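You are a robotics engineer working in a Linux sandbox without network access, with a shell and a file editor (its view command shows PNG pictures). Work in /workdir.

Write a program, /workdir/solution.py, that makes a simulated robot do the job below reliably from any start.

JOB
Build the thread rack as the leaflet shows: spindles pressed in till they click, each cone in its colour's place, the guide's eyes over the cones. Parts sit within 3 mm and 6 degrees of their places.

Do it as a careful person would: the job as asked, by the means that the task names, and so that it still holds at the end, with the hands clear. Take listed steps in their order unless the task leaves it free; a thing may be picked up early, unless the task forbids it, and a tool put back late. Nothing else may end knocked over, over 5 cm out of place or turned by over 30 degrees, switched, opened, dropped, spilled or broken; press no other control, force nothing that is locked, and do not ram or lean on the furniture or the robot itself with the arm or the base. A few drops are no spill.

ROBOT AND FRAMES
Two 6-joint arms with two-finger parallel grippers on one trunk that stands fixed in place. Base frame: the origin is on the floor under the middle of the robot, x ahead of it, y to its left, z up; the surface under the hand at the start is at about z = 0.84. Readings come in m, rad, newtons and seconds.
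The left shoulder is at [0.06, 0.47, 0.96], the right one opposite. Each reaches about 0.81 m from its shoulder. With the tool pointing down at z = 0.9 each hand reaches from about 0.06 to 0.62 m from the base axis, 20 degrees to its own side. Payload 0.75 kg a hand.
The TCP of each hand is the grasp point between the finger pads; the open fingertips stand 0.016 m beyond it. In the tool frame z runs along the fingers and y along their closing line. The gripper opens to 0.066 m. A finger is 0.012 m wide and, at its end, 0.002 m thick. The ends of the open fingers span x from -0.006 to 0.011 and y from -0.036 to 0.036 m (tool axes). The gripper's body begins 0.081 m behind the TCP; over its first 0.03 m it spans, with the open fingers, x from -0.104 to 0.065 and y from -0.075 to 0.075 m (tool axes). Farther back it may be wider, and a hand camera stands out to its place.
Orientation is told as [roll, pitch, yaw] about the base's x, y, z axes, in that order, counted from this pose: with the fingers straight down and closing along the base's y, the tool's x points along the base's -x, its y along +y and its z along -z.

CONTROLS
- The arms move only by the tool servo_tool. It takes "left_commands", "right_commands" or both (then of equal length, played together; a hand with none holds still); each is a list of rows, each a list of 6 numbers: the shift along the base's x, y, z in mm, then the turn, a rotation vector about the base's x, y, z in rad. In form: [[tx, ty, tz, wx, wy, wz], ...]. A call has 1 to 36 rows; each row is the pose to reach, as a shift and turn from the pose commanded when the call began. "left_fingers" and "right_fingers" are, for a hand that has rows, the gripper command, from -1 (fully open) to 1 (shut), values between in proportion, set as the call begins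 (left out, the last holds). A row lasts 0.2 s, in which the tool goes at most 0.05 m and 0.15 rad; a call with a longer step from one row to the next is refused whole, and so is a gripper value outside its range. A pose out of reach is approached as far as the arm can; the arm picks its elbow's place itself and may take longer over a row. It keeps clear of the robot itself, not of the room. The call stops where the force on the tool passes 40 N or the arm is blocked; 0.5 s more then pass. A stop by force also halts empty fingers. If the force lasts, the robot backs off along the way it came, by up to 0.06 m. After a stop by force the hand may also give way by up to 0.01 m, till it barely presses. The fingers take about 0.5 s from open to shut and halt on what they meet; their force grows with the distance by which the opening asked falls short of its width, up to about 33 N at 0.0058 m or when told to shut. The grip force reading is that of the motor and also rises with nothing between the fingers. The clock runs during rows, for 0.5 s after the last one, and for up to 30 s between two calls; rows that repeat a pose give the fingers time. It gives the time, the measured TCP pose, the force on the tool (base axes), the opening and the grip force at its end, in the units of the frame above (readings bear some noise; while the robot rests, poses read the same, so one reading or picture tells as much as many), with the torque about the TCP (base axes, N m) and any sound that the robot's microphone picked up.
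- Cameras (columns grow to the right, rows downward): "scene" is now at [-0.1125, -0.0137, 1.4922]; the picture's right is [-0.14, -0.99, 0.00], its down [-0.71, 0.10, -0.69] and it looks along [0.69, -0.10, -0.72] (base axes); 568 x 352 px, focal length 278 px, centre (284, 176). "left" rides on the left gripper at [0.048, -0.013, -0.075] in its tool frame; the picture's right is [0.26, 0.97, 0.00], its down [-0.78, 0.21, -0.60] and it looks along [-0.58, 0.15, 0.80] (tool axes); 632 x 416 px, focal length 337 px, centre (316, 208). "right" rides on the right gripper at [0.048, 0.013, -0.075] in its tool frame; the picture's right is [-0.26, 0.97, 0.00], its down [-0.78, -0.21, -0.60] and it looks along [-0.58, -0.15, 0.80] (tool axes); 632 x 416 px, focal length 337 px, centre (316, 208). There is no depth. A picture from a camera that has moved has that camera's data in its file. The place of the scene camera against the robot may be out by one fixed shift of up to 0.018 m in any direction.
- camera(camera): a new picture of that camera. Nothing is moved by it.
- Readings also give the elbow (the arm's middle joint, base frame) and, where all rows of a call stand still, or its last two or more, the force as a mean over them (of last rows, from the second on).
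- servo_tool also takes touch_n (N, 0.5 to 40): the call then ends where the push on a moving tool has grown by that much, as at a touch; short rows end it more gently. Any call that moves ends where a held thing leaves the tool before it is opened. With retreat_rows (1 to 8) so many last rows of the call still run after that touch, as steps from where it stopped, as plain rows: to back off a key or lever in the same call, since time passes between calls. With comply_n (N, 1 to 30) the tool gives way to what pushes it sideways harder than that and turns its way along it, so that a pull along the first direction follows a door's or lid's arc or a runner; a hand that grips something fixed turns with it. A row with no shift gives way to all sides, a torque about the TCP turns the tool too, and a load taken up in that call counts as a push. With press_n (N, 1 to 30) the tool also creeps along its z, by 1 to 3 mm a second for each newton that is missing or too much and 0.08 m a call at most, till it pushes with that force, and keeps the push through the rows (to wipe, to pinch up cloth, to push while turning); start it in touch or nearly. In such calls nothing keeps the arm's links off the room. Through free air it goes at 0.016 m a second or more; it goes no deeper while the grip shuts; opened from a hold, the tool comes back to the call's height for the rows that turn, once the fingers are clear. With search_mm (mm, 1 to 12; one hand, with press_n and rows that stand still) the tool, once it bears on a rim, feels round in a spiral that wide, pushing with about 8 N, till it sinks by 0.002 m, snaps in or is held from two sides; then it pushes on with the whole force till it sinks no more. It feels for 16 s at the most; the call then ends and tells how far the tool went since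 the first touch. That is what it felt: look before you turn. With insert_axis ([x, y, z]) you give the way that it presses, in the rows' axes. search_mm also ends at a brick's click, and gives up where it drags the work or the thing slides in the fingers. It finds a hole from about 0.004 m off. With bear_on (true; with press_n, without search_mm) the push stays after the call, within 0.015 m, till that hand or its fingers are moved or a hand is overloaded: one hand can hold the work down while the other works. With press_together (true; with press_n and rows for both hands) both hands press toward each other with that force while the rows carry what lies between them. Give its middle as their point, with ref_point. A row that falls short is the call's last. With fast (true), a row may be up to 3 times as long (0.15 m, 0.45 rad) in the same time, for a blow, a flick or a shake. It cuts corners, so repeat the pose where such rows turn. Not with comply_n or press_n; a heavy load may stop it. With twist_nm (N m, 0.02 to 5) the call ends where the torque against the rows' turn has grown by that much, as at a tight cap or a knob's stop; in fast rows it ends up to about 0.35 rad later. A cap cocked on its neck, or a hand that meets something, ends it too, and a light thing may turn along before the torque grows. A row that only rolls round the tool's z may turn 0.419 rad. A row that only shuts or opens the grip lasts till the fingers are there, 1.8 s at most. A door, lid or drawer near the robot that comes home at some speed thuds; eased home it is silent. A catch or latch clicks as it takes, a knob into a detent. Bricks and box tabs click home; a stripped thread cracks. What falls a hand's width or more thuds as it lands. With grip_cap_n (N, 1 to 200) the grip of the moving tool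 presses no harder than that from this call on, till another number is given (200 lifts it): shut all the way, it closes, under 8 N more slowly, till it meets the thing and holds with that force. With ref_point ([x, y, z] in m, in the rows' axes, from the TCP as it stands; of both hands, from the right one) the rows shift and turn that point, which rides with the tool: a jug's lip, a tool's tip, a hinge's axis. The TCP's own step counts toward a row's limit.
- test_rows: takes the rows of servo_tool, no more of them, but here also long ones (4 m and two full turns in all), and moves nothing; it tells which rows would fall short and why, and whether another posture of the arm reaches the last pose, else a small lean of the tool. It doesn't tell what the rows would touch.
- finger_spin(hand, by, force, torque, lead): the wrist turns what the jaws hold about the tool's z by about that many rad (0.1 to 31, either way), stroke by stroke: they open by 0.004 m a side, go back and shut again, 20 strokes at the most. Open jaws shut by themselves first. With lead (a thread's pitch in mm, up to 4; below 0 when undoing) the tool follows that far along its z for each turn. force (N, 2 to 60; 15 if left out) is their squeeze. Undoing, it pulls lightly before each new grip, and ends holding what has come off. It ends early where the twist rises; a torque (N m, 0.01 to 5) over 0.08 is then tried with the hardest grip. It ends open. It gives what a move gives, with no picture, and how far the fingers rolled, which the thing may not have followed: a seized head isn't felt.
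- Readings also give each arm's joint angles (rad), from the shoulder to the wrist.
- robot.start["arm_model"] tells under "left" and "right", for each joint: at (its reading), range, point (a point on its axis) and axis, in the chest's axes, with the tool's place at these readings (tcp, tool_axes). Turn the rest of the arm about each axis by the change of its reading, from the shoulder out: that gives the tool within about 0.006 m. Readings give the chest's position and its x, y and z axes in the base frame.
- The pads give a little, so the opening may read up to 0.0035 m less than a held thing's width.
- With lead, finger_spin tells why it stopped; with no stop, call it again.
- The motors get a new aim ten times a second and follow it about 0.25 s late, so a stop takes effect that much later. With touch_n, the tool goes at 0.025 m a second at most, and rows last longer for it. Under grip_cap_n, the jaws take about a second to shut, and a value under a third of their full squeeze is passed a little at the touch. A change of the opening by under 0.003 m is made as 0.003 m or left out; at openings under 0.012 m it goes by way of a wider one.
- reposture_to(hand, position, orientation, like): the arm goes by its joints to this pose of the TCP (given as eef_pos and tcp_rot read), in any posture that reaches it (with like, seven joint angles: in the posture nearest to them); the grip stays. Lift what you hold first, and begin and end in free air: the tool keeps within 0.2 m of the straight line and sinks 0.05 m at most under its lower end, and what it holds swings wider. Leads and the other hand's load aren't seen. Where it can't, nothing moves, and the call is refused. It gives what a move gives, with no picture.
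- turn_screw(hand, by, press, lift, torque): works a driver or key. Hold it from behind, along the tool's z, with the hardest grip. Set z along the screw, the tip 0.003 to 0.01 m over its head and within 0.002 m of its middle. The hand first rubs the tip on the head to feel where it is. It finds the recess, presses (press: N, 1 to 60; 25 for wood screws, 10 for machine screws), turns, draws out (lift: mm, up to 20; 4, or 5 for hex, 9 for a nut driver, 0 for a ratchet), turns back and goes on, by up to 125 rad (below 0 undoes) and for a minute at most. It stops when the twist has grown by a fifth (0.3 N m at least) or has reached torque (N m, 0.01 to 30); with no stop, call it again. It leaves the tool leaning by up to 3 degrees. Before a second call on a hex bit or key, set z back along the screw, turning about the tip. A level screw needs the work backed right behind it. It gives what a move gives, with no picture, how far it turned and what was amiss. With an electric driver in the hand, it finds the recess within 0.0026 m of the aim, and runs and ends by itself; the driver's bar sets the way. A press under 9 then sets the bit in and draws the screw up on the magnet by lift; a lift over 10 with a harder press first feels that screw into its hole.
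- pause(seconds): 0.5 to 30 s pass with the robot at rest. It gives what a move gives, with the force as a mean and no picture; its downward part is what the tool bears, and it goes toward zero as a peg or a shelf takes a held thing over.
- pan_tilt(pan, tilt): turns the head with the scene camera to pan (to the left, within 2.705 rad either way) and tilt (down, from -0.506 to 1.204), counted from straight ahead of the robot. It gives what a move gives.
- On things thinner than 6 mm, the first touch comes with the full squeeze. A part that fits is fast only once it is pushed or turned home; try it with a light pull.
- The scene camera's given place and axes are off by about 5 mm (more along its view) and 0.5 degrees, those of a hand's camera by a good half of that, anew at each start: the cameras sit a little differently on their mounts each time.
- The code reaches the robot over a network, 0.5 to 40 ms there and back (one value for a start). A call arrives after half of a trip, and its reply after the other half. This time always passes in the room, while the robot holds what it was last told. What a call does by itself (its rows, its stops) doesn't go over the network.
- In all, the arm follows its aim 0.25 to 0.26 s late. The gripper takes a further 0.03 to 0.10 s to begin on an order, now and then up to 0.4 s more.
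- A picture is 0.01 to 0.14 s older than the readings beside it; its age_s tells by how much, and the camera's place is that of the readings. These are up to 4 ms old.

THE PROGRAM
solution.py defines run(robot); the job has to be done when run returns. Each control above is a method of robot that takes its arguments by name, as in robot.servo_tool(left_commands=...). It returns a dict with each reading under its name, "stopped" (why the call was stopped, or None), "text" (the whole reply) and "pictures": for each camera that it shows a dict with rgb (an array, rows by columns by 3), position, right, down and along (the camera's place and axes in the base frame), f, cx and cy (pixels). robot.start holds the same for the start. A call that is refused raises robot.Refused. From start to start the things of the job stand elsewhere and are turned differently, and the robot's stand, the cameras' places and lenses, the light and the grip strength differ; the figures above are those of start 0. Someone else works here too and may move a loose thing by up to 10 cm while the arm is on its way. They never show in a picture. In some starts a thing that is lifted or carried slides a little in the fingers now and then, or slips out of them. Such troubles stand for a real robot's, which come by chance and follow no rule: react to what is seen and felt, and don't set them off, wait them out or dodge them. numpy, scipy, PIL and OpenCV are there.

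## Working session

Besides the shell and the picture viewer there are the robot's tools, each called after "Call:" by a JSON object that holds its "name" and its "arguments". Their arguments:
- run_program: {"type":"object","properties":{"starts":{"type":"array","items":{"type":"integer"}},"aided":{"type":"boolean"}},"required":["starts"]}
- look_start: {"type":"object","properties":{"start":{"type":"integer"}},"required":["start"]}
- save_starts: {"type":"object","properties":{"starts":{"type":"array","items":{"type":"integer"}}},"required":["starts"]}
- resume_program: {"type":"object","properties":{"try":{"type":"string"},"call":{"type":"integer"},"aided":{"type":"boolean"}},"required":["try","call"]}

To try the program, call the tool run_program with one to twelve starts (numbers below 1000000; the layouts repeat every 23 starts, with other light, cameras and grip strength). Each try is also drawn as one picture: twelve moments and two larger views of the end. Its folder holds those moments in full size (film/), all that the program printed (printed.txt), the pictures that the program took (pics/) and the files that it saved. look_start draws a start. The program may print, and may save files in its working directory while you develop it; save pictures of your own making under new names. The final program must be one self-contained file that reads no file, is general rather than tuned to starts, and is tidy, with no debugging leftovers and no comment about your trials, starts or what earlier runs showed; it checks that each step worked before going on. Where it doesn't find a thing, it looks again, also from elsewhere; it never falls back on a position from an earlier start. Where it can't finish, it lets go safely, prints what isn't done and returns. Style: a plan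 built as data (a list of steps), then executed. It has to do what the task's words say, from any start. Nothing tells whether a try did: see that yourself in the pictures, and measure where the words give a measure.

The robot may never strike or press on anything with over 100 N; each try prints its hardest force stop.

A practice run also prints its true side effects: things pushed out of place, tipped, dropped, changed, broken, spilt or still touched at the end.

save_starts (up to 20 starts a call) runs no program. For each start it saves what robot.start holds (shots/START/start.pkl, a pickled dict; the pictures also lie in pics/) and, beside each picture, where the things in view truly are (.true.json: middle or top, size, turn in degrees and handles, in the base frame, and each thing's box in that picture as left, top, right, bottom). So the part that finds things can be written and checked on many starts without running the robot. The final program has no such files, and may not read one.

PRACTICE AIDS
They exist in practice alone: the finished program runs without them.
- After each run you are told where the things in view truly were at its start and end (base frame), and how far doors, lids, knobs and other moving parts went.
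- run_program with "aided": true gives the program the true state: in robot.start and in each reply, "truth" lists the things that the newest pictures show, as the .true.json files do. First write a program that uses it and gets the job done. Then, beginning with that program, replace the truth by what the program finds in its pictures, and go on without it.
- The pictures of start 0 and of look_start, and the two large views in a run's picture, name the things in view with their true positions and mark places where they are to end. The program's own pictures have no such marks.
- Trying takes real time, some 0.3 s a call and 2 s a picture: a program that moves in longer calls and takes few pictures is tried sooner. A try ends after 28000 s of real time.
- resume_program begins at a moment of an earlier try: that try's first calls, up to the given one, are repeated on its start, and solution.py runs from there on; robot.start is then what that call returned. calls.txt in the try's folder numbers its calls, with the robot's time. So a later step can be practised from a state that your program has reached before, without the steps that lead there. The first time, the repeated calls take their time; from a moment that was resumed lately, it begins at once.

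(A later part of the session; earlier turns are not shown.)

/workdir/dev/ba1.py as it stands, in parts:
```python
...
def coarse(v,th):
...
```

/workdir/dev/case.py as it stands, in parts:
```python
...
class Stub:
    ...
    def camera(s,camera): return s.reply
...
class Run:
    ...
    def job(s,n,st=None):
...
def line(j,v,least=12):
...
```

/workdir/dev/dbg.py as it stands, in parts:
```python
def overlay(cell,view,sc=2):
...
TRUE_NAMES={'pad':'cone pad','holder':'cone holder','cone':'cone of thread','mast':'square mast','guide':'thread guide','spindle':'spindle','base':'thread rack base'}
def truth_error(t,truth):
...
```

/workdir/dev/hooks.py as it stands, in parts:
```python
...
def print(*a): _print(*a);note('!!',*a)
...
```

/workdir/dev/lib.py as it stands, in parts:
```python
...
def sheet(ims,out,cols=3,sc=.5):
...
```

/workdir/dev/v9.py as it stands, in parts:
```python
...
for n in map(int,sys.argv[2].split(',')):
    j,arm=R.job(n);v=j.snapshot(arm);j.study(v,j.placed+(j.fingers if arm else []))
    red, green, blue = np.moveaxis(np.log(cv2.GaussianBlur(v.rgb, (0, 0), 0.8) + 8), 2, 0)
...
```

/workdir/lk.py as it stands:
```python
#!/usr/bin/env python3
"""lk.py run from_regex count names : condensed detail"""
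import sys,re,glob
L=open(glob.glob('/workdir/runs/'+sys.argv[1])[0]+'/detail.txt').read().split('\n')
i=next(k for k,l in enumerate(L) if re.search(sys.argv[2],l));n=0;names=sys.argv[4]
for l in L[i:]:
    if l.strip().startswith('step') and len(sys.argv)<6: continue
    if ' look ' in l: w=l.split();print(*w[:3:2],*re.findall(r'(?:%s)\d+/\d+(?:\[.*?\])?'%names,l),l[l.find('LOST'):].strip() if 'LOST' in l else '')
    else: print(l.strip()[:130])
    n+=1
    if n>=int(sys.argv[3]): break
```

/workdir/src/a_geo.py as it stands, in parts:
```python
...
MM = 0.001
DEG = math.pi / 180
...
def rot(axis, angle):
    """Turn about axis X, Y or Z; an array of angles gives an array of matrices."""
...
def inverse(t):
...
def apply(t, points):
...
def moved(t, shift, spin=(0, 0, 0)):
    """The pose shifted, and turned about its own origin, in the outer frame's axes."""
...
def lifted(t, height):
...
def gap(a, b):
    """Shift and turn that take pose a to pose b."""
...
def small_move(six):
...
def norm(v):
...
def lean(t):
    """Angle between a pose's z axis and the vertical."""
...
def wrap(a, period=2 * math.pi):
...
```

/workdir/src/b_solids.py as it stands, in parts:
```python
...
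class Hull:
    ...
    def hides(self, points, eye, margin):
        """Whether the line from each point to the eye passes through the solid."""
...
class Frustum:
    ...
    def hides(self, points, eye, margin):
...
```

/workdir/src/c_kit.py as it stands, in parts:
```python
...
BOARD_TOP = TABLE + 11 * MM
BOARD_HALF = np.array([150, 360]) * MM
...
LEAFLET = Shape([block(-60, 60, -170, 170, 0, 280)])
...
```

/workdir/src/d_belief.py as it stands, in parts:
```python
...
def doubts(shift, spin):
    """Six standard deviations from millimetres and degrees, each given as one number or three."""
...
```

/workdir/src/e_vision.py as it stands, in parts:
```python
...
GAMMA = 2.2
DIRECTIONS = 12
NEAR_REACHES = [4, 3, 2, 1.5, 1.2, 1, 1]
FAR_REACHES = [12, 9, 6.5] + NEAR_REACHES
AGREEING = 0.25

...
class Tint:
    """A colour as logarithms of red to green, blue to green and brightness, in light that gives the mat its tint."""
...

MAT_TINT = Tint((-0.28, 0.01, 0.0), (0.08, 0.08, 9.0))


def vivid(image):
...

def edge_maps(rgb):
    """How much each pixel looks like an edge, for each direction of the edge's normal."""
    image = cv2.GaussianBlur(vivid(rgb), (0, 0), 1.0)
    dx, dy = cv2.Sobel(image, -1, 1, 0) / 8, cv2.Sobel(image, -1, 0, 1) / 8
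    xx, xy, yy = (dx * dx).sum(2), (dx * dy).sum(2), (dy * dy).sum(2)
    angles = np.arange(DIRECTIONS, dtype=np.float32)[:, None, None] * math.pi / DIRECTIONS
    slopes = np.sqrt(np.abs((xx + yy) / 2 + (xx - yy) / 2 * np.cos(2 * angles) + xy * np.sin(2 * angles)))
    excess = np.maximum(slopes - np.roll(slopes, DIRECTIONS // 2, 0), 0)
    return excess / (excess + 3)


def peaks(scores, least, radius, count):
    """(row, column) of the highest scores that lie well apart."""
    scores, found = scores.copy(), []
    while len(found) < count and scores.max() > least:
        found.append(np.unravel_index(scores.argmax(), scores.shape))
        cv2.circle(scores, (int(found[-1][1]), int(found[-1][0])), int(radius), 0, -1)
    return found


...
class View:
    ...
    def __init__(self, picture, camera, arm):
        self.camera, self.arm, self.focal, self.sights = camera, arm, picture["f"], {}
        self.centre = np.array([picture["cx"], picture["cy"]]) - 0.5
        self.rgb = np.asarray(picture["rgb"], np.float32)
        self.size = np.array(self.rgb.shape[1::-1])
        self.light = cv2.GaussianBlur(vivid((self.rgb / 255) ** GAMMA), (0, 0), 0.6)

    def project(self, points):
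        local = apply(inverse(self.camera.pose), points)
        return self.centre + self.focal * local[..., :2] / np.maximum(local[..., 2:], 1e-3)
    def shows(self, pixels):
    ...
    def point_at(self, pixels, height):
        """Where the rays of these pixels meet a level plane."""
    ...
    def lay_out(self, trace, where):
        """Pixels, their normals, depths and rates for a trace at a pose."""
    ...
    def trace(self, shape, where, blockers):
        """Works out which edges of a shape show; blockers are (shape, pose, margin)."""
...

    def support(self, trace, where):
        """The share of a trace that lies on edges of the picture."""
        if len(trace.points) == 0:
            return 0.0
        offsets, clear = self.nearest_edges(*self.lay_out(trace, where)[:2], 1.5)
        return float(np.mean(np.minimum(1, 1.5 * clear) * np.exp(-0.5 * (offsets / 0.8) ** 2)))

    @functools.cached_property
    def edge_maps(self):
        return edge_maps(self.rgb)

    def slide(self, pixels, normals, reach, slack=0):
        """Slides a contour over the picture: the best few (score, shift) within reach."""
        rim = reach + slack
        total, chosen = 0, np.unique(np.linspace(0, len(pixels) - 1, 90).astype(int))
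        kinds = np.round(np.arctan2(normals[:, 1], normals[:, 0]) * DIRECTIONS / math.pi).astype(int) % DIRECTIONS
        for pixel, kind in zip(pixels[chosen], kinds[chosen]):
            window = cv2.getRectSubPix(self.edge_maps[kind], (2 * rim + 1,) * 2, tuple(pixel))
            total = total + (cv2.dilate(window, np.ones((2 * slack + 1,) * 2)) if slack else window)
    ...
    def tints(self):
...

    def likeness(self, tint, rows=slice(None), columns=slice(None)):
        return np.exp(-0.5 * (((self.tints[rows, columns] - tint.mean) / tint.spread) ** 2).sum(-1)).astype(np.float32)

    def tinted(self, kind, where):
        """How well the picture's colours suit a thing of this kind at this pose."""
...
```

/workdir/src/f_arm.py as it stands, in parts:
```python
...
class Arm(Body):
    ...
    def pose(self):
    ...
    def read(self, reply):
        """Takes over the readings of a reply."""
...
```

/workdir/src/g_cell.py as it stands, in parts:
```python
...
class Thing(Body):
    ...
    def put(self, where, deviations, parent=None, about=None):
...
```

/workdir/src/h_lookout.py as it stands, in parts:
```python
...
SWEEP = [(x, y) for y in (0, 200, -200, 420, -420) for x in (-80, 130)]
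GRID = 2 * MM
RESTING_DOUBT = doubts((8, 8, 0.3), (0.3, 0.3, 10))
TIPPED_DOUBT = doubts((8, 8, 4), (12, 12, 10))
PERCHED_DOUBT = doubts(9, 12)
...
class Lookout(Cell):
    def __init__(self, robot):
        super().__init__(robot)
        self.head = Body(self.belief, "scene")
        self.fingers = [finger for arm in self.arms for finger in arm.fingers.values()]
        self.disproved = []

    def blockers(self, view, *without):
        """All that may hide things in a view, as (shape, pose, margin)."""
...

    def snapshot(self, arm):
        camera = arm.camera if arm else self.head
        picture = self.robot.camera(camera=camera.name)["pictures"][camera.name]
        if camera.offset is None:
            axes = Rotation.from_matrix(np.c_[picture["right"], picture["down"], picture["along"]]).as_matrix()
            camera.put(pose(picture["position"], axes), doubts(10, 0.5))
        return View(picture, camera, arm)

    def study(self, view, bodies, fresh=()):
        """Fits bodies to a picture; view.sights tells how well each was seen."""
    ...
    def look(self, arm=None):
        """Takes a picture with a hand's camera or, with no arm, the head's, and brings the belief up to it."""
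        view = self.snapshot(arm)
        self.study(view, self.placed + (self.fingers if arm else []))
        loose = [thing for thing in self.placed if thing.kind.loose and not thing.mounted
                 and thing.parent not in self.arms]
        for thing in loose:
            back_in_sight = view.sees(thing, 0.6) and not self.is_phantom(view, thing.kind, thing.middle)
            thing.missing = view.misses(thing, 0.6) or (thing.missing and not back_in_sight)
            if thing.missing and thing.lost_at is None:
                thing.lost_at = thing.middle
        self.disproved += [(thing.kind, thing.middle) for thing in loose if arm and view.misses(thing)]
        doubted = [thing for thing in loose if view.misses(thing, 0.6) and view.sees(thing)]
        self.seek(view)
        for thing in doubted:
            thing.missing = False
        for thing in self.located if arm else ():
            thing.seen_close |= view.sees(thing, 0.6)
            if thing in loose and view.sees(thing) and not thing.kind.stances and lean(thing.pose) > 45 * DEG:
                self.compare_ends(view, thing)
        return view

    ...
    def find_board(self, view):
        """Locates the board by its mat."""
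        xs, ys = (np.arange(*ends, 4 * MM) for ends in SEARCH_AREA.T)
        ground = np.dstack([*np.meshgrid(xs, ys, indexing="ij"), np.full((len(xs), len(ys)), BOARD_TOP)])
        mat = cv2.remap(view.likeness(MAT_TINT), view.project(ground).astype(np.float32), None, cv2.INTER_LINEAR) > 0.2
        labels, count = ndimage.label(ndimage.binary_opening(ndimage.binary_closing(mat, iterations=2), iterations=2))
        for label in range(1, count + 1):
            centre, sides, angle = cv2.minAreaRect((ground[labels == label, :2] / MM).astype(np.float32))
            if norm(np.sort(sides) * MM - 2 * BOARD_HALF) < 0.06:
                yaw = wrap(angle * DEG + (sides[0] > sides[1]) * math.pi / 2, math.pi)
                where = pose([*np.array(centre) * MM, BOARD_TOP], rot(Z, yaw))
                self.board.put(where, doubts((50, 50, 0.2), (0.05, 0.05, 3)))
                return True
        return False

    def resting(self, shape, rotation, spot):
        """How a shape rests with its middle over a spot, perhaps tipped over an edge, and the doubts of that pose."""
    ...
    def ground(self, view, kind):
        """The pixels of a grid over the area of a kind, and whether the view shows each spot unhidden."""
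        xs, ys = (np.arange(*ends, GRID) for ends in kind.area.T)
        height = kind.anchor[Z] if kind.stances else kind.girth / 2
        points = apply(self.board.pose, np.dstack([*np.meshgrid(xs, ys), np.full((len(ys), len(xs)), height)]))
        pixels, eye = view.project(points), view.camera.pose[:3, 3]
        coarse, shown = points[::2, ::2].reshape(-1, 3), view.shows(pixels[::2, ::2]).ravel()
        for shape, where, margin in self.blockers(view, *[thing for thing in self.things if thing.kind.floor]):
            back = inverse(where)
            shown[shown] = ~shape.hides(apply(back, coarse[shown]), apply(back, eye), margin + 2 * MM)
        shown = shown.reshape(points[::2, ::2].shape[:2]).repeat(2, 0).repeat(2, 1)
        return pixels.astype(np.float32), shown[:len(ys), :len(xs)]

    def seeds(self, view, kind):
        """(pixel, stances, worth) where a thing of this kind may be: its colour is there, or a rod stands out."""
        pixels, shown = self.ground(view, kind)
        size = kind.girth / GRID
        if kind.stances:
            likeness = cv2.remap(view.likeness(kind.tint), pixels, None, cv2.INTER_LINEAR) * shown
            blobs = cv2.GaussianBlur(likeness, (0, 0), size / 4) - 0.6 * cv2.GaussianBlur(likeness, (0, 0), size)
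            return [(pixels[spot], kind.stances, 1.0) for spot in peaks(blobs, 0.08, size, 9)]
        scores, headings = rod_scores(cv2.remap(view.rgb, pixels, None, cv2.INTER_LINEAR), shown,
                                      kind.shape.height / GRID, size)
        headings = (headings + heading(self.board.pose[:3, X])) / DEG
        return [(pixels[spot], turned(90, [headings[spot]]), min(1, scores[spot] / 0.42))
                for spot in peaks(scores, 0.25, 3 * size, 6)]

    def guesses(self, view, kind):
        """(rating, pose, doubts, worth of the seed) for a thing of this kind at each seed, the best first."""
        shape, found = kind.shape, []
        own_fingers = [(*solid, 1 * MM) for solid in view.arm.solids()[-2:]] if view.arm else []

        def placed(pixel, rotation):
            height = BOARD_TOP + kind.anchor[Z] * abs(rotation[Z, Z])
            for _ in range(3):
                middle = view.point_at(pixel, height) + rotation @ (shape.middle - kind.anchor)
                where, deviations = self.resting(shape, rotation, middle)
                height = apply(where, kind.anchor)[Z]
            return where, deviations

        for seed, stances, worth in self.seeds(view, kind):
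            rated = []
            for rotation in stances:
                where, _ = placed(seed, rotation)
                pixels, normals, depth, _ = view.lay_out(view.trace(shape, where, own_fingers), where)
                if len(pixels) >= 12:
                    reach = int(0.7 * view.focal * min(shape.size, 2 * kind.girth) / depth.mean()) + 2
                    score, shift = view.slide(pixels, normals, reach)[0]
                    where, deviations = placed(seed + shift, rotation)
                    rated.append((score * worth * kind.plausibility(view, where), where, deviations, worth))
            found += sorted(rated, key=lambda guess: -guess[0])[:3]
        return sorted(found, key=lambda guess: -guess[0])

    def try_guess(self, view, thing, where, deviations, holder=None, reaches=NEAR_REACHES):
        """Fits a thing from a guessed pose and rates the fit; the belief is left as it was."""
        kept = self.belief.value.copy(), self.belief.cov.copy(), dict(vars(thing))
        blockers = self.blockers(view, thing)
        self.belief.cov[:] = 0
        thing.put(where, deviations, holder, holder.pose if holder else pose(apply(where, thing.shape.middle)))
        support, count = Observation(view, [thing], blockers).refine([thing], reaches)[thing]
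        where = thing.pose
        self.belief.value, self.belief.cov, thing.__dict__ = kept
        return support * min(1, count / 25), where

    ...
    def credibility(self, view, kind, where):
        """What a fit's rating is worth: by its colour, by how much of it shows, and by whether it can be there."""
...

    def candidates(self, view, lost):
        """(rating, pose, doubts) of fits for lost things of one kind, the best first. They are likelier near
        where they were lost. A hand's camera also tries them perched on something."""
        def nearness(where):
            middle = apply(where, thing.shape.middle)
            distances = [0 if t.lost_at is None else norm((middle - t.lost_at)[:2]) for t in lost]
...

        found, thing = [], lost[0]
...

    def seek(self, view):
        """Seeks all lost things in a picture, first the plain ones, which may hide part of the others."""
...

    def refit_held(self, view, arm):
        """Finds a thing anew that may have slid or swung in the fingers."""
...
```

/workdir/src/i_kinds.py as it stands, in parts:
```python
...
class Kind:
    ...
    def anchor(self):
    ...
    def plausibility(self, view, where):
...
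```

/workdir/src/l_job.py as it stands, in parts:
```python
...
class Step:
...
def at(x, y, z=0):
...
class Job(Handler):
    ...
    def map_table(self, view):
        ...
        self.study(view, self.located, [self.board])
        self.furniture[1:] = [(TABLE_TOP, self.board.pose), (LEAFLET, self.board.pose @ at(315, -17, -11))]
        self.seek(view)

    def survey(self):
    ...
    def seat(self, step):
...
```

```bash
cd /workdir && cp -r src bak/src031 && python3 - <<'E'
import re
p='src/e_vision.py';s=open(p).read()
old=s[s.index("    @functools.cached_property\n    def tints(self):"):s.index("    def likeness(self, tint")]
s=s.replace(old,"")
s=s.replace("""        self.light = cv2.GaussianBlur(vivid((self.rgb / 255) ** GAMMA), (0, 0), 0.6)
""","""        self.light = cv2.GaussianBlur(vivid((self.rgb / 255) ** GAMMA), (0, 0), 0.6)
        red, green, blue = np.moveaxis(np.log(cv2.GaussianBlur(self.rgb, (0, 0), 0.8) + 8), 2, 0)
        self.tints = np.dstack([red - green, blue - green, (red + green + blue) / 3 - 4])
""")
old=s[s.index("def edge_maps(rgb):"):s.index("def peaks(")]
s=s.replace(old,"")
s=s.replace("""    def edge_maps(self):
        return edge_maps(self.rgb)
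""",'''    def edge_maps(self):
        """How much each pixel looks like an edge, for each direction of the edge's normal."""
        image = cv2.GaussianBlur(vivid(self.rgb), (0, 0), 1.0)
        dx, dy = cv2.Sobel(image, -1, 1, 0) / 8, cv2.Sobel(image, -1, 0, 1) / 8
        xx, xy, yy = (dx * dx).sum(2), (dx * dy).sum(2), (dy * dy).sum(2)
        angles = np.arange(DIRECTIONS, dtype=np.float32)[:, None, None] * math.pi / DIRECTIONS
        slopes = np.sqrt(np.abs((xx + yy) / 2 + (xx - yy) / 2 * np.cos(2 * angles) + xy * np.sin(2 * angles)))
        excess = np.maximum(slopes - np.roll(slopes, DIRECTIONS // 2, 0), 0)
        return excess / (excess + 3)
''')
s=s.replace("""MAT_TINT = Tint((-0.28, 0.01, 0.0), (0.08, 0.08, 9.0))
""","""MAT_TINT = np.array([-0.28, 0.01, 0.0])
MAT_IN_ANY_LIGHT = [Tint(MAT_TINT + np.array([1, -0.75, 0]) * warmth, (0.08, 0.08, 9.0))
                    for warmth in (0.02, 0.1, -0.06, 0.17, -0.13)]
""")
open(p,'w').write(s)

p='src/h_lookout.py';s=open(p).read()
s=s.replace("""GRID = 2 * MM
""","""GRID = 2 * MM
MAT_SPOTS = np.array(list(itertools.product(range(-135, 136, 18), range(-345, 346, 23), [0]))) * MM
""")
s=s.replace("""        self.disproved = []
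""","""        self.disproved, self.casts = [], {}
""")
s=s.replace('''    def snapshot(self, arm):''','''    def unhidden(self, view, points, *without):
        """Which of these points a view shows."""
        shown, eye = view.shows(view.project(points)), view.camera.pose[:3, 3]
        for shape, where, margin in self.blockers(view, *without):
            back = inverse(where)
            shown[shown] = ~shape.hides(apply(back, points[shown]), apply(back, eye), margin + 2 * MM)
        return shown

    def balance(self, view):
        """Takes the colour cast out of a picture, going by the mat."""
        points = apply(self.board.pose, MAT_SPOTS)
        columns, rows = view.project(points[self.unhidden(view, points, self.board)]).round().astype(int).T
        if len(rows) >= 30:
            self.casts[view.camera] = np.median(view.tints[rows, columns], 0) - MAT_TINT
        view.tints -= self.casts.get(view.camera, 0)

    def snapshot(self, arm):''')
s=s.replace("""        self.study(view, self.placed + (self.fingers if arm else []))
        loose""","""        self.study(view, self.placed + (self.fingers if arm else []))
        self.balance(view)
        loose""")
old=s[s.index("        mat = cv2.remap(view.likeness(MAT_TINT)"):s.index("        return False\n\n    def resting")]
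s=s.replace(old,"""        for tint in MAT_IN_ANY_LIGHT:
            mat = cv2.remap(view.likeness(tint), view.project(ground).astype(np.float32), None, cv2.INTER_LINEAR) > 0.2
            labels, count = ndimage.label(ndimage.binary_opening(ndimage.binary_closing(mat, None, 2), None, 2))
            for label in range(1, count + 1):
                centre, sides, angle = cv2.minAreaRect((ground[labels == label, :2] / MM).astype(np.float32))
                if norm(np.sort(sides) * MM - 2 * BOARD_HALF) < 0.06:
                    yaw = wrap(angle * DEG + (sides[0] > sides[1]) * math.pi / 2, math.pi)
                    where = pose([*np.array(centre) * MM, BOARD_TOP], rot(Z, yaw))
                    self.board.put(where, doubts((50, 50, 0.2), (0.05, 0.05, 3)))
                    return True
""")
old=s[s.index("        pixels, eye = view.project(points), view.camera.pose[:3, 3]\n        coarse"):s.index("    def seeds(")]
s=s.replace(old,"""        coarse = points[::2, ::2]
        shown = self.unhidden(view, coarse.reshape(-1, 3), *[thing for thing in self.things if thing.kind.floor])
        shown = shown.reshape(coarse.shape[:2]).repeat(2, 0).repeat(2, 1)
        return view.project(points).astype(np.float32), shown[:len(ys), :len(xs)]

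""")
open(p,'w').write(s)
p='src/l_job.py';s=open(p).read()
s=s.replace("""(LEAFLET, self.board.pose @ at(315, -17, -11))]
        self.seek(view)""","""(LEAFLET, self.board.pose @ at(315, -17, -11))]
        self.balance(view)
        self.seek(view)""")
open(p,'w').write(s)
for f in ('dev/v8.py','dev/v9.py','dev/v5.py'):
    s=open(f).read();s=s.replace("j.study(v,j.placed+(j.fingers if arm else []))","j.study(v,j.placed+(j.fingers if arm else []));j.balance(v)");open(f,'w').write(s)
E
cd dev; export OMP_NUM_THREADS=1 OPENBLAS_NUM_THREADS=1
cat > v11.py <<'E'
exec(open('/workdir/dev/case.py').read())
# v11.py run n kind : candidates with all loose things lost
R=Run(sys.argv[1]);n=int(sys.argv[2]) if sys.argv[2]!='s' else min(R.marks)+1
j,arm=R.job(n);v=j.snapshot(arm);j.study(v,j.placed+(j.fingers if arm else []));j.balance(v);print(n,j.casts.values())
b=[x for x in j.truth if 'board' in x['name']];sh=(j.board.pose[:3,3]-b[0]['centre'])*[1,1,0]
lost=[t for t in j.things if t.name==sys.argv[3]];k=lost[0].kind
for t in lost: t.offset=None;t.lost_at=None
print('true',[(((x['centre']+sh)*1000).round(),x['tilt']) for x in j.truth if x['name']==TRUE_NAMES[sys.argv[3].split()[-1]]])
print('seeds',[(v.point_at(s[0],BOARD_TOP+k.anchor[Z])*1000).round()[:2] for s in j.seeds(v,k)])
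for r,w,d in j.candidates(v,lost): print('%.2f'%r,(apply(w,k.shape.middle)*1000).round(),'lean %.0f'%(lean(w)/DEG),'tint %.2f cred %.2f'%(v.tinted(k,w),j.credibility(v,k,w)))
v.sights={};j.seek(v);cv2.imwrite('/tmp/m.png',overlay(j,v,3))
E
for s in 52 31 45; do python3 v11.py 030_start$s s pad; done
```

```text
22 dict_values([array([-0.01,  0.02,  0.48])])
true [(array([332., 184., 855.]), 0), (array([418., 250., 855.]), 0), (array([645., 211., 844.]), 0)]
seeds [array([329., 183.]), array([694.,  34.]), array([ 740., -114.]), array([ 369., -457.]), array([ 646., -226.]), array([658., -42.]), array([ 642., -138.]), array([ 319., -455.]), array([ 618., -268.])]
0.93 [333. 183. 856.] lean 0 tint 0.75 cred 1.00
0.27 [ 638. -211.  851.] lean 9 tint 0.25 cred 0.39
0.23 [ 363. -469.  851.] lean 13 tint 0.25 cred 0.40
0.21 [ 660. -151.  845.] lean 0 tint 0.27 cred 0.43
0.19 [ 623. -272.  853.] lean 16 tint 0.23 cred 0.36
0.16 [698.  56. 845.] lean 0 tint 0.29 cred 0.33
0.12 [717. -96. 844.] lean 0 tint 0.12 cred 0.19
0.10 [ 296. -436.  851.] lean 13 tint 0.14 cred 0.22
0.00 [628. -63. 851.] lean 2 tint 0.18 cred 0.00
22 dict_values([array([ 0.03, -0.01,  0.58])])
true [(array([393., 252., 855.]), 0), (array([584., 364., 844.]), 0), (array([655., 228., 855.]), 24)]
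seeds [array([392., 253.]), array([ 362., -454.]), array([ 709., -168.]), array([ 382., -408.]), array([ 371., -504.]), array([760., 101.]), array([682., 124.]), array([706., -76.]), array([703., -26.])]
0.97 [390. 250. 856.] lean 0 tint 0.79 cred 1.00
0.25 [687. 138. 845.] lean 0 tint 0.29 cred 0.45
0.25 [ 684. -179.  851.] lean 2 tint 0.32 cred 0.50
0.24 [757. 121. 844.] lean 0 tint 0.24 cred 0.38
0.20 [770. -55. 845.] lean 0 tint 0.20 cred 0.32
0.16 [757. -25. 844.] lean 0 tint 0.15 cred 0.23
0.00 [ 415. -453.  845.] lean 0 tint 0.30 cred 0.00
0.00 [ 389. -481.  845.] lean 0 tint 0.30 cred 0.00
0.00 [ 415. -501.  844.] lean 0 tint 0.00 cred 0.00
22 dict_values([array([ 0.01, -0.  ,  0.64])])
true [(array([333., 228., 855.]), 0), (array([444., 241., 855.]), 0)]
seeds [array([335., 228.]), array([738.,  41.]), array([ 323., -464.]), array([ 621., -259.]), array([ 295., -526.]), array([ 435., -456.]), array([ 645., -215.]), array([ 373., -460.]), array([656., -71.])]
0.88 [334. 228. 855.] lean 0 tint 0.71 cred 1.00
0.31 [ 621. -261.  852.] lean 9 tint 0.28 cred 0.45
0.20 [ 673. -200.  845.] lean 0 tint 0.25 cred 0.39
0.15 [ 393. -469.  850.] lean 16 tint 0.23 cred 0.37
0.10 [722.  64. 845.] lean 0 tint 0.20 cred 0.23
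0.07 [626. -61. 850.] lean 20 tint 0.20 cred 0.23
0.06 [ 416. -416.  855.] lean 0 tint 0.11 cred 0.13
0.00 [ 359. -514.  845.] lean 0 tint 0.18 cred 0.00
0.00 [ 331. -539.  844.] lean 0 tint 0.10 cred 0.00
```

View /tmp/m.png

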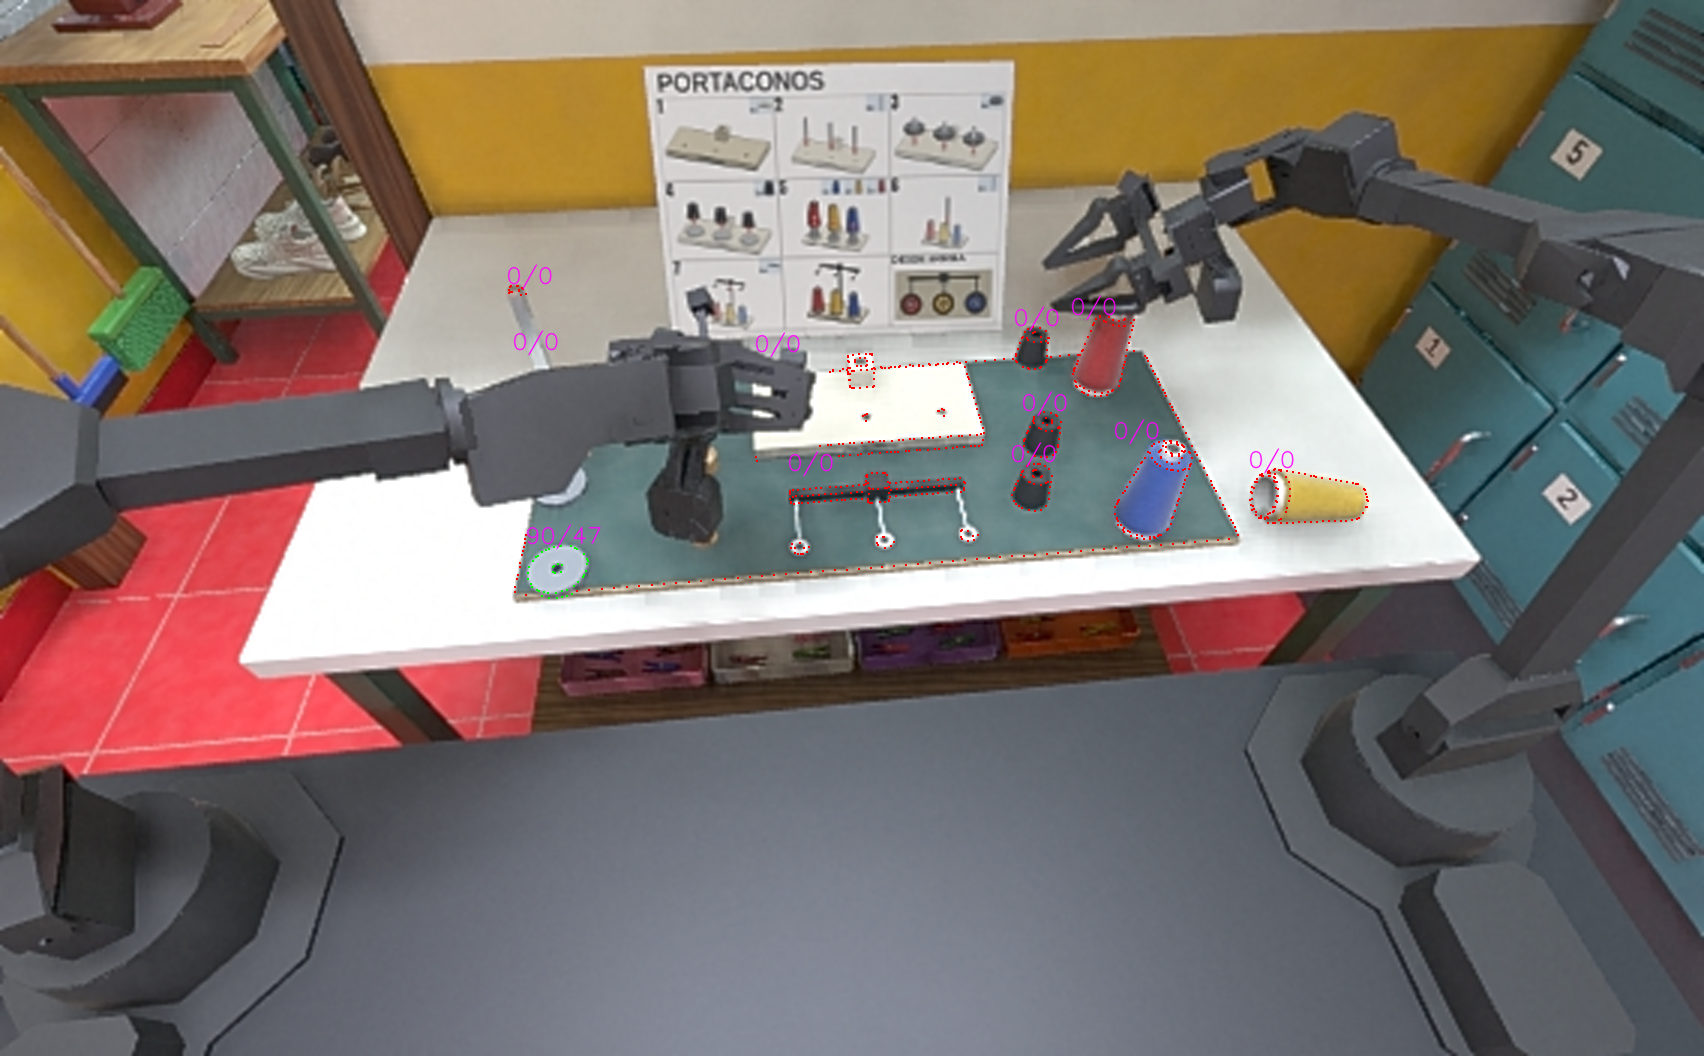

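```bash
cd /workdir/dev; export OMP_NUM_THREADS=1 OPENBLAS_NUM_THREADS=1
(python3 v8.py 030_start38 030_start41 030_start37 > /tmp/a.txt 2>&1 &) ; python3 v2.py 030_start37:333,334 ; python3 v11.py 030_start38 33 holder; python3 v6.py 030_start38 33; python3 v8.py 030_start52; sleep 100; cat /tmp/a.txt
```

```text
030_start37 333 l 3 gain 1 [] cam 0.5 
030_start37 334 r 1 gain 0 [] cam 0.4 
030_start37 mean 0.77s
33 dict_values([array([ 0.15, -0.1 ,  0.59])])
true [(array([ 295., -298.,  864.]), 22), (array([ 479., -253.,  869.]), 0), (array([ 397., -238.,  869.]), 0)]
seeds [array([ 294., -297.]), array([ 474., -260.]), array([ 400., -238.]), array([ 253., -534.]), array([ 326., -284.]), array([ 275., -508.]), array([ 288., -183.]), array([ 287., -540.]), array([ 402., -178.])]
0.97 [ 296. -299.  863.] lean 23 tint 0.65 cred 1.00
0.72 [ 480. -253.  869.] lean 0 tint 0.48 cred 0.77
0.69 [ 398. -238.  869.] lean 0 tint 0.45 cred 0.72
0.52 [ 301. -298.  863.] lean 20 tint 0.66 cred 1.00
0.42 [ 303. -297.  868.] lean 16 tint 0.67 cred 1.00
0.41 [ 305. -300.  859.] lean 107 tint 0.56 cred 0.77
0.38 [ 300. -297.  872.] lean 112 tint 0.62 cred 0.85
0.36 [ 293. -300.  861.] lean 111 tint 0.64 cred 0.85
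0.33 [ 304. -295.  862.] lean 112 tint 0.60 cred 0.81
0.32 [ 307. -295.  875.] lean 80 tint 0.65 cred 0.85
0.31 [ 305. -298.  861.] lean 104 tint 0.59 cred 0.80
0.30 [ 302. -297.  863.] lean 81 tint 0.66 cred 0.85
0.28 [ 308. -298.  868.] lean 106 tint 0.59 cred 0.80
0.26 [ 485. -251.  868.] lean 97 tint 0.37 cred 0.50
0.13 [ 487. -248.  870.] lean 110 tint 0.27 cred 0.37
33 3s hol49/91ok5 t14   LOST
52 74s ok 24 | s-pad | s-pad
38 63s ok 15 | r20 miss yel
41 70s ok 13 | r17 miss red
```

```bash
cd /workdir/dev; export OMP_NUM_THREADS=1 OPENBLAS_NUM_THREADS=1; cat /tmp/a.txt; cat > /tmp/d.py <<'E'
exec(open('/workdir/dev/case.py').read())
R=Run('030_start38');j,arm=R.job(33)
_c=Lookout.candidates
def c(s,v,lost):
    r=_c(s,v,lost)
    print(lost[0].name,[('%.2f'%x[0],(apply(x[1],lost[0].shape.middle)*1000).round(),round(lean(x[1])/DEG)) for x in r]);return r
Lookout.candidates=c
_t=Lookout.try_guess
def t(s,v,th,w,d,*a,**k):
    r=_t(s,v,th,w,d,*a,**k);print('  try',(apply(w,th.shape.middle)*1000).round(),round(lean(w)/DEG),d[3]/DEG,'->%.2f'%r[0],round(lean(r[1])/DEG));return r
Lookout.try_guess=t
v=j.look(arm);print(line(j,v));cv2.imwrite('/tmp/m.png',overlay(j,v,2))
E
python3 /tmp/d.py
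```

```text
38 63s ok 15 | r20 miss yel
41 70s ok 13 | r17 miss red
  try [ 293. -300.  860.] 111 12.0 ->0.42 111
  try [ 298. -298.  868.] 111 12.0 ->0.54 112
  try [ 305. -294.  860.] 109 12.0 ->0.40 112
  try [ 309. -292.  868.] 109 12.0 ->0.45 106
  try [ 302. -297.  862.] 78 12.0 ->0.35 81
  try [ 306. -295.  870.] 78 12.0 ->0.47 80
  try [ 302. -297.  864.] 21 12.0 ->0.52 20
  try [ 307. -295.  872.] 21 12.0 ->0.52 16
  try [ 304. -297.  859.] 109 12.0 ->0.53 107
  try [ 308. -295.  867.] 109 12.0 ->0.49 104
holder [('0.52', array([ 301., -298.,  863.]), 20), ('0.42', array([ 303., -297.,  868.]), 16), ('0.41', array([ 305., -300.,  859.]), 107), ('0.38', array([ 300., -297.,  872.]), 112), ('0.36', array([ 293., -300.,  861.]), 111), ('0.33', array([ 304., -295.,  862.]), 112), ('0.32', array([ 307., -295.,  875.]), 80), ('0.31', array([ 305., -298.,  861.]), 104), ('0.30', array([ 302., -297.,  863.]), 81), ('0.28', array([ 308., -298.,  868.]), 106)]
  try [ 293. -300.  860.] 111 12.0 ->0.42 111
  try [ 298. -298.  868.] 111 12.0 ->0.54 112
  try [ 305. -294.  860.] 109 12.0 ->0.40 112
  try [ 309. -292.  868.] 109 12.0 ->0.45 106
  try [ 302. -297.  862.] 78 12.0 ->0.35 81
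  try [ 306. -295.  870.] 78 12.0 ->0.47 80
  try [ 302. -297.  864.] 21 12.0 ->0.52 20
  try [ 307. -295.  872.] 21 12.0 ->0.52 16
  try [ 304. -297.  859.] 109 12.0 ->0.53 107
  try [ 308. -295.  867.] 109 12.0 ->0.49 104
holder [('0.52', array([ 301., -298.,  863.]), 20), ('0.42', array([ 303., -297.,  868.]), 16), ('0.41', array([ 305., -300.,  859.]), 107), ('0.38', array([ 300., -297.,  872.]), 112), ('0.36', array([ 293., -300.,  861.]), 111), ('0.33', array([ 304., -295.,  862.]), 112), ('0.32', array([ 307., -295.,  875.]), 80), ('0.31', array([ 305., -298.,  861.]), 104), ('0.30', array([ 302., -297.,  863.]), 81), ('0.28', array([ 308., -298.,  868.]), 106)]
boa95/56 red88/173[3 2 0] yel95/250[2 1 0] blu96/65[2 2 0] hol95/137[2 1 0] hol94/77[2 2 0] hol49/91[5 1 -2] gui75/53[1 2 0] fin96/71 fin97/75 
```

```bash
cd /workdir && python3 - <<'E'
p='src/h_lookout.py';s=open(p).read()
old=s[s.index("        for seed, stances, worth in self.seeds(view, kind):"):s.index("    def try_guess(")]
new='''        def slid(pixel, rotation, repeats):
            before, _ = placed(pixel, rotation)
            pixels, normals, depth, _ = view.lay_out(view.trace(shape, before, own_fingers), before)
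            if len(pixels) < 12:
                return 0.0, before, RESTING_DOUBT
            reach = int(0.7 * view.focal * min(shape.size, 2 * kind.girth) / depth.mean()) + 2
            score, shift = view.slide(pixels, normals, reach)[0]
            where, deviations = placed(pixel + shift, rotation)
            if repeats and norm(gap(before, where)[3:]) > 4 * DEG:
                return slid(pixel + shift, rotation, repeats - 1)
            return score * kind.plausibility(view, where), where, deviations

        for seed, stances, worth in self.seeds(view, kind):
            rated = sorted((slid(seed, rotation, 1) for rotation in stances), key=lambda guess: -guess[0])
            found += [(score * worth, where, deviations, worth) for score, where, deviations in rated[:3] if score > 0]
        return sorted(found, key=lambda guess: -guess[0])

'''
s=s.replace(old,new)
old=s[s.index("    def candidates("):s.index("    def seek(")]
new='''    def improve(self, view, thing, support, where):
        """Tries poses near a middling fit, since the thing may be perched on something."""
        middle = pose(thing.shape.middle)
        for _ in range(8):
            if 0.35 < support < 0.8:
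                guess = where @ middle @ small_move(self.dice.normal(0, PERCHED_DOUBT / 2)) @ inverse(middle)
                support, where = max((support, where), self.try_guess(view, thing, guess, PERCHED_DOUBT, reaches=WIDE_REACHES),
                                     key=lambda fit: fit[0])
        return support, where

    def candidates(self, view, lost):
        """(rating, pose, doubts) of fits for lost things of one kind, the best first. They are likelier near
        where they were lost. A hand's camera also tries them perched on something."""
        def nearness(where):
            middle = apply(where, thing.shape.middle)
            distances = [0 if t.lost_at is None else norm((middle - t.lost_at)[:2]) for t in lost]
            return np.interp(min(distances), [0.12, 0.25], [1, 0.8 if thing.kind.tint else 0.6])

        def rated(support, where, deviations, worth):
            rating = support * worth * nearness(where) * self.credibility(view, thing.kind, where)
            return rating, where, deviations, support, worth

        found, thing = [], lost[0]
        may_perch = view.arm and thing.kind.grips
        guesses = sorted(self.guesses(view, thing.kind), key=lambda guess: -guess[0] * nearness(guess[1]))
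        for _, guess, deviations, worth in guesses[:2 * len(lost) + 3]:
            support, where = self.try_guess(view, thing, guess, deviations)
            found.append(rated(support, where, deviations, worth))
            if may_perch and support < 0.75:
                sight = view.camera.pose[:3, 3] - apply(guess, thing.shape.middle)
                support, where = self.try_guess(view, thing, moved(guess, sight * 8 * MM / sight[Z]), PERCHED_DOUBT,
                                                reaches=WIDE_REACHES)
                found.append(rated(support - 0.1, where, PERCHED_DOUBT, worth))
        for rating, where, _, support, worth in sorted(found, key=lambda fit: -fit[0])[:2] if may_perch else ():
            if rating > 0.3:
                support, where = self.improve(view, thing, support, where)
                found.append(rated(support - 0.1, where, PERCHED_DOUBT, worth))
        return [fit[:3] for fit in sorted(found, key=lambda fit: -fit[0])]

'''
s=s.replace(old,new)
open(p,'w').write(s)
p='src/e_vision.py';s=open(p).read()
s=s.replace("FAR_REACHES = [12, 9, 6.5] + NEAR_REACHES\n","WIDE_REACHES = [6.5] + NEAR_REACHES\nFAR_REACHES = [12, 9] + WIDE_REACHES\n")
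open(p,'w').write(s)
E
cd dev; export OMP_NUM_THREADS=1 OPENBLAS_NUM_THREADS=1; python3 /tmp/d.py | cut -c1-300; cat /tmp/a.txt; ./../lk.py 030_start43 'mast|#71' 40 'mas' | tail -30 | cut -c1-200
```

```text
  try [ 292. -300.  858.] 0 12.0 ->0.51 11
  try [ 296. -298.  866.] 0 12.0 ->0.75 16
  try [ 291. -301.  858.] 0 12.0 ->0.46 9
  try [ 295. -299.  866.] 0 12.0 ->0.74 16
  try [ 291. -301.  857.] 97 12.0 ->0.57 97
  try [ 295. -299.  865.] 97 12.0 ->0.55 100
  try [ 293. -300.  860.] 111 12.0 ->0.42 111
  try [ 298. -298.  868.] 111 12.0 ->0.54 112
  try [ 303. -296.  859.] 89 12.0 ->0.48 91
  try [ 308. -294.  867.] 89 12.0 ->0.47 93
  try [ 296. -299.  869.] 19 12.0 ->0.98 23
  try [ 303. -294.  864.] 22 12.0 ->0.43 21
  try [ 288. -300.  857.] 20 12.0 ->0.97 23
holder [('0.88', array([ 296., -299.,  864.]), 23), ('0.87', array([ 295., -299.,  863.]), 23), ('0.65', array([ 297., -299.,  866.]), 16), ('0.64', array([ 296., -299.,  865.]), 16), ('0.48', array([ 292., -301.,  858.]), 97), ('0.39', array([ 302., -295.,  858.]), 91), ('0.38', array([ 296., -299.
boa95/56 red88/173[3 2 0] yel95/250[2 1 0] blu96/65[2 2 0] hol95/137[2 1 0] hol94/77[2 2 0] hol98/115[2 1 -1] gui75/53[1 2 0] fin96/71 fin97/75 
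38 63s ok 15 | r20 miss yel
41 70s ok 13 | r17 miss red
37 79s ok 27 | s22 tilt hol 114/0
> enter #97 63.5s rel [-0.1  0.2  6.8] tilt [ 0.6  0.3 -0. ] sd [0.7 0.7 0.8]
> push #99 5.2s 8 [-1.4  1.1  2.1] F [-2.2  2.3  2.6]
#100 servo_tool {} heard: snap
> push #100 5.4s 11 [-1.2  0.7  0.8] F [-1.3  3.1  5.2] snap
> push #101 3.7s 4 [-0.9  0.5  0.9] F [ 2.6 -2.4  0.6] snap
#104 right 
#105 left 
== call 105 t=226 spindle middle [-0.  -0.1  0. ]
#106 head mas82/57[0 2 0] 
> plan_legs #106 0.3s spindle L40/36(1.1)
#108 left 
#110 left 
> grasp #116 17.8s True spindle w 8.6 F 28
#120 left 
> plan_legs #120 0.1s spindle L40/36(0.5)
> watch #126 14.5s right
#127 left 
#128 right 
#132 right 
#141 left 
> refit_held #141 0.7s 0.75
#142 right 
> enter #142 125.7s rel [ 0.1 -0.2  7.4] tilt [ 0.5 -0.1 -0. ] sd [0.5 0.4 0.3]
> push #144 5.2s 8 [ 0.3 -0.5  1.4] F [ 4.9 -7.8  4.7]
#145 servo_tool {} heard: snap
> push #145 4.5s 11 [-0.3  0.   0.4] F [ 2.8 -3.6  6.5] snap
> push #146 4.8s 4 [-0.3  0.1  0.5] F [-0.3 -0.5  0.3] snap
#149 right 
#150 left 
== call 150 t=303 spindle left [-0.  -0.1  0.2]
```

```bash
cd /workdir; export OMP_NUM_THREADS=1 OPENBLAS_NUM_THREADS=1; grep -n -A14 -B22 -m1 'has not gone home' runs/030_start37/detail.txt | grep -v ' step ' | cut -c1-260
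```

```text
315-#350 look left 7.8s boa90/17 bas89/150[0 5 0] pad52/95[0 5 0] pad84/66[1 4 0] hol94/29[1 4 0] spi76/81[0 5 0] spi80/16[-1 5 0] gui68/261[0 4 0] fin97/64 fin93/63 
316-  > refit_held #350 2.2s 0.71
319-#353 look right 6.7s boa89/83 bas94/320[0 5 0] pad77/101[-1 8 -2] pad91/124[1 4 0] pad98/20[1 5 0] spi75/62[1 5 0] spi80/94[0 5 0] spi88/71[-1 5 0] gui79/221[0 4 0] fin45/37 fin49/60 fin96/74 fin91/77 
328-#362 look left 2.7s boa81/13 bas91/110[0 5 0] pad51/95[-1 5 0] pad81/69[1 4 0] spi78/46[0 5 0] spi74/30[-1 5 0] gui68/257[0 4 0] fin98/64 fin93/63 
329-  > refit_held #362 0.8s 0.73
330-#363 look right 13.3s boa91/78 bas93/313[0 5 0] pad71/107[-1 5 0] pad92/123[1 4 0] pad97/20[1 5 0] spi78/60[1 5 0] spi82/91[0 5 0] spi90/45[-1 5 0] gui77/219[0 4 0] fin31/34 fin38/59 fin97/74 fin94/77 
331-  > enter #363 130.8s rel [-0.  -2.4 73. ] tilt [-0.6  0.6  0. ] sd [0.2 0.2 0.2]
333-#367 look right 3.4s boa92/89 bas92/304[0 5 0] pad25/103 pad92/121[0 4 0] pad97/19[1 5 0] spi76/60[1 5 0] spi81/93[0 5 0] spi50/82[-1 5 0] gui78/222[0 4 0] mas93/14[-2 5 0] fin46/37 fin62/67 fin97/74 fin92/77 
334-#368 look left 5.2s boa91/19 bas92/145[0 5 0] pad7/115 pad83/74[0 4 0] hol95/15[1 4 0] hol99/14[1 3 0] spi86/26[0 5 0] spi23/86[-1 5 0] gui73/292[0 4 0] fin96/78 fin86/71 
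335:!! pad, left: the pad has not gone home
336-  > recover #370 2.7s 
337-#371 look head 8.6s boa94/159 bas86/194[0 5 0] red85/110[3 4 0] yel90/108[2 4 0] blu86/85[2 4 0] pad78/31 pad93/41[0 4 0] pad96/47[1 4 0] hol97/43[1 4 0] hol94/42[1 4 0] hol90/51[1 3 0] spi87/31[1 5 0] spi79/31[0 5 0] spi84/35[-1 5 0] gui93/155[0 4 0] mas9
338-  > plan_legs #371 3.4s pad L0/5(inf)
339-  > plan_legs #371 1.6s pad L0/5(inf)
340-  > plan_legs #371 2.0s pad L0/5(inf)
341-  > plan_legs #371 3.7s pad L0/5(inf)
342-!! pad, left: no hand can take the pad to its place
343-  > recover #373 10.3s 
344-#374 look head 1.9s boa95/155 bas88/188[0 5 0] red86/109[3 4 0] yel90/108[2 4 0] blu86/85[2 4 0] pad76/31 pad93/42[0 4 0] pad96/47[1 4 1] hol97/43[1 4 0] hol94/42[1 4 0] hol90/51[1 3 0] spi86/31[1 5 0] spi83/30[0 5 0] spi86/35[-1 5 0] gui93/155[0 4 0] mas9
345-  > plan_legs #374 1.8s pad L0/5(inf)
346-  > plan_legs #374 2.8s pad L0/5(inf)
347-  > plan_legs #374 4.1s pad L0/5(inf)
348-  > plan_legs #374 5.5s pad L0/5(inf)
349-!! pad, left: no hand can take the pad to its place
```

```bash
cd /workdir && python3 - <<'E'
p='src/h_lookout.py';s=open(p).read()
s=s.replace('''    def refit_held(self, view, arm):''','''    def seek_above(self, view, thing, seat):
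        """Finds a thing that has stuck on its way down to a seat."""
        tried = [self.try_guess(view, thing, lifted(seat.pose, height), PERCHED_DOUBT, reaches=WIDE_REACHES)
                 for height in np.arange(0, seat.depth + 10 * MM, 5 * MM)]
        best = sorted(tried, key=lambda fit: -fit[0])[:3]
        support, where = max((self.improve(view, thing, *fit) for fit in best), key=lambda fit: fit[0])
        if support > 0.6:
            thing.put(where, PERCHED_DOUBT / 2, seat.host, pose(apply(where, thing.shape.middle)))
            self.study(view, [thing], [thing])

    def refit_held(self, view, arm):''')
open(p,'w').write(s)
E
cd dev; export OMP_NUM_THREADS=1 OPENBLAS_NUM_THREADS=1; cat > /tmp/d.py <<'E'
exec(open('/workdir/dev/case.py').read())
R=Run('030_start37');ims=[]
for n in (367,368):
    j,arm=R.job(n);seat=j.seat(Step('pad','left'));t=[t for t in j.pads if t.parent is seat.host][0]
    v=j.look(arm);t0=time.time();j.seek_above(v,t,seat);print(time.time()-t0,line(j,v),lean(t.pose)/DEG,truth_error(t,j.truth));ims.append(overlay(j,v))
sheet(ims,'/tmp/m.png',2,.6)
E
python3 /tmp/d.py
```

```text
1.042649745941162 boa92/89 bas92/304[0 5 0] pad90/135[0 6 -1] pad92/121[0 4 0] pad97/19[1 5 0] spi76/60[1 5 0] spi81/93[0 5 0] spi50/82[-1 5 0] gui78/222[0 4 0] mas93/14[-2 5 0] fin46/37 fin62/67 fin97/74 fin92/77  25.729879241501067 (array([-0.38,  6.37, -1.16]), 25.729879241501067, 26)
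2.0509214401245117 boa91/19 bas92/145[0 5 0] pad85/135[0 5 -1] pad83/74[0 4 0] hol95/15[1 4 0] hol99/14[1 3 0] spi86/26[0 5 0] spi22/86[-1 5 0] gui73/292[0 4 0] fin96/78 fin86/71  27.150495499377662 (array([ 0.14,  4.61, -1.07]), 27.150495499377662, 26)
```

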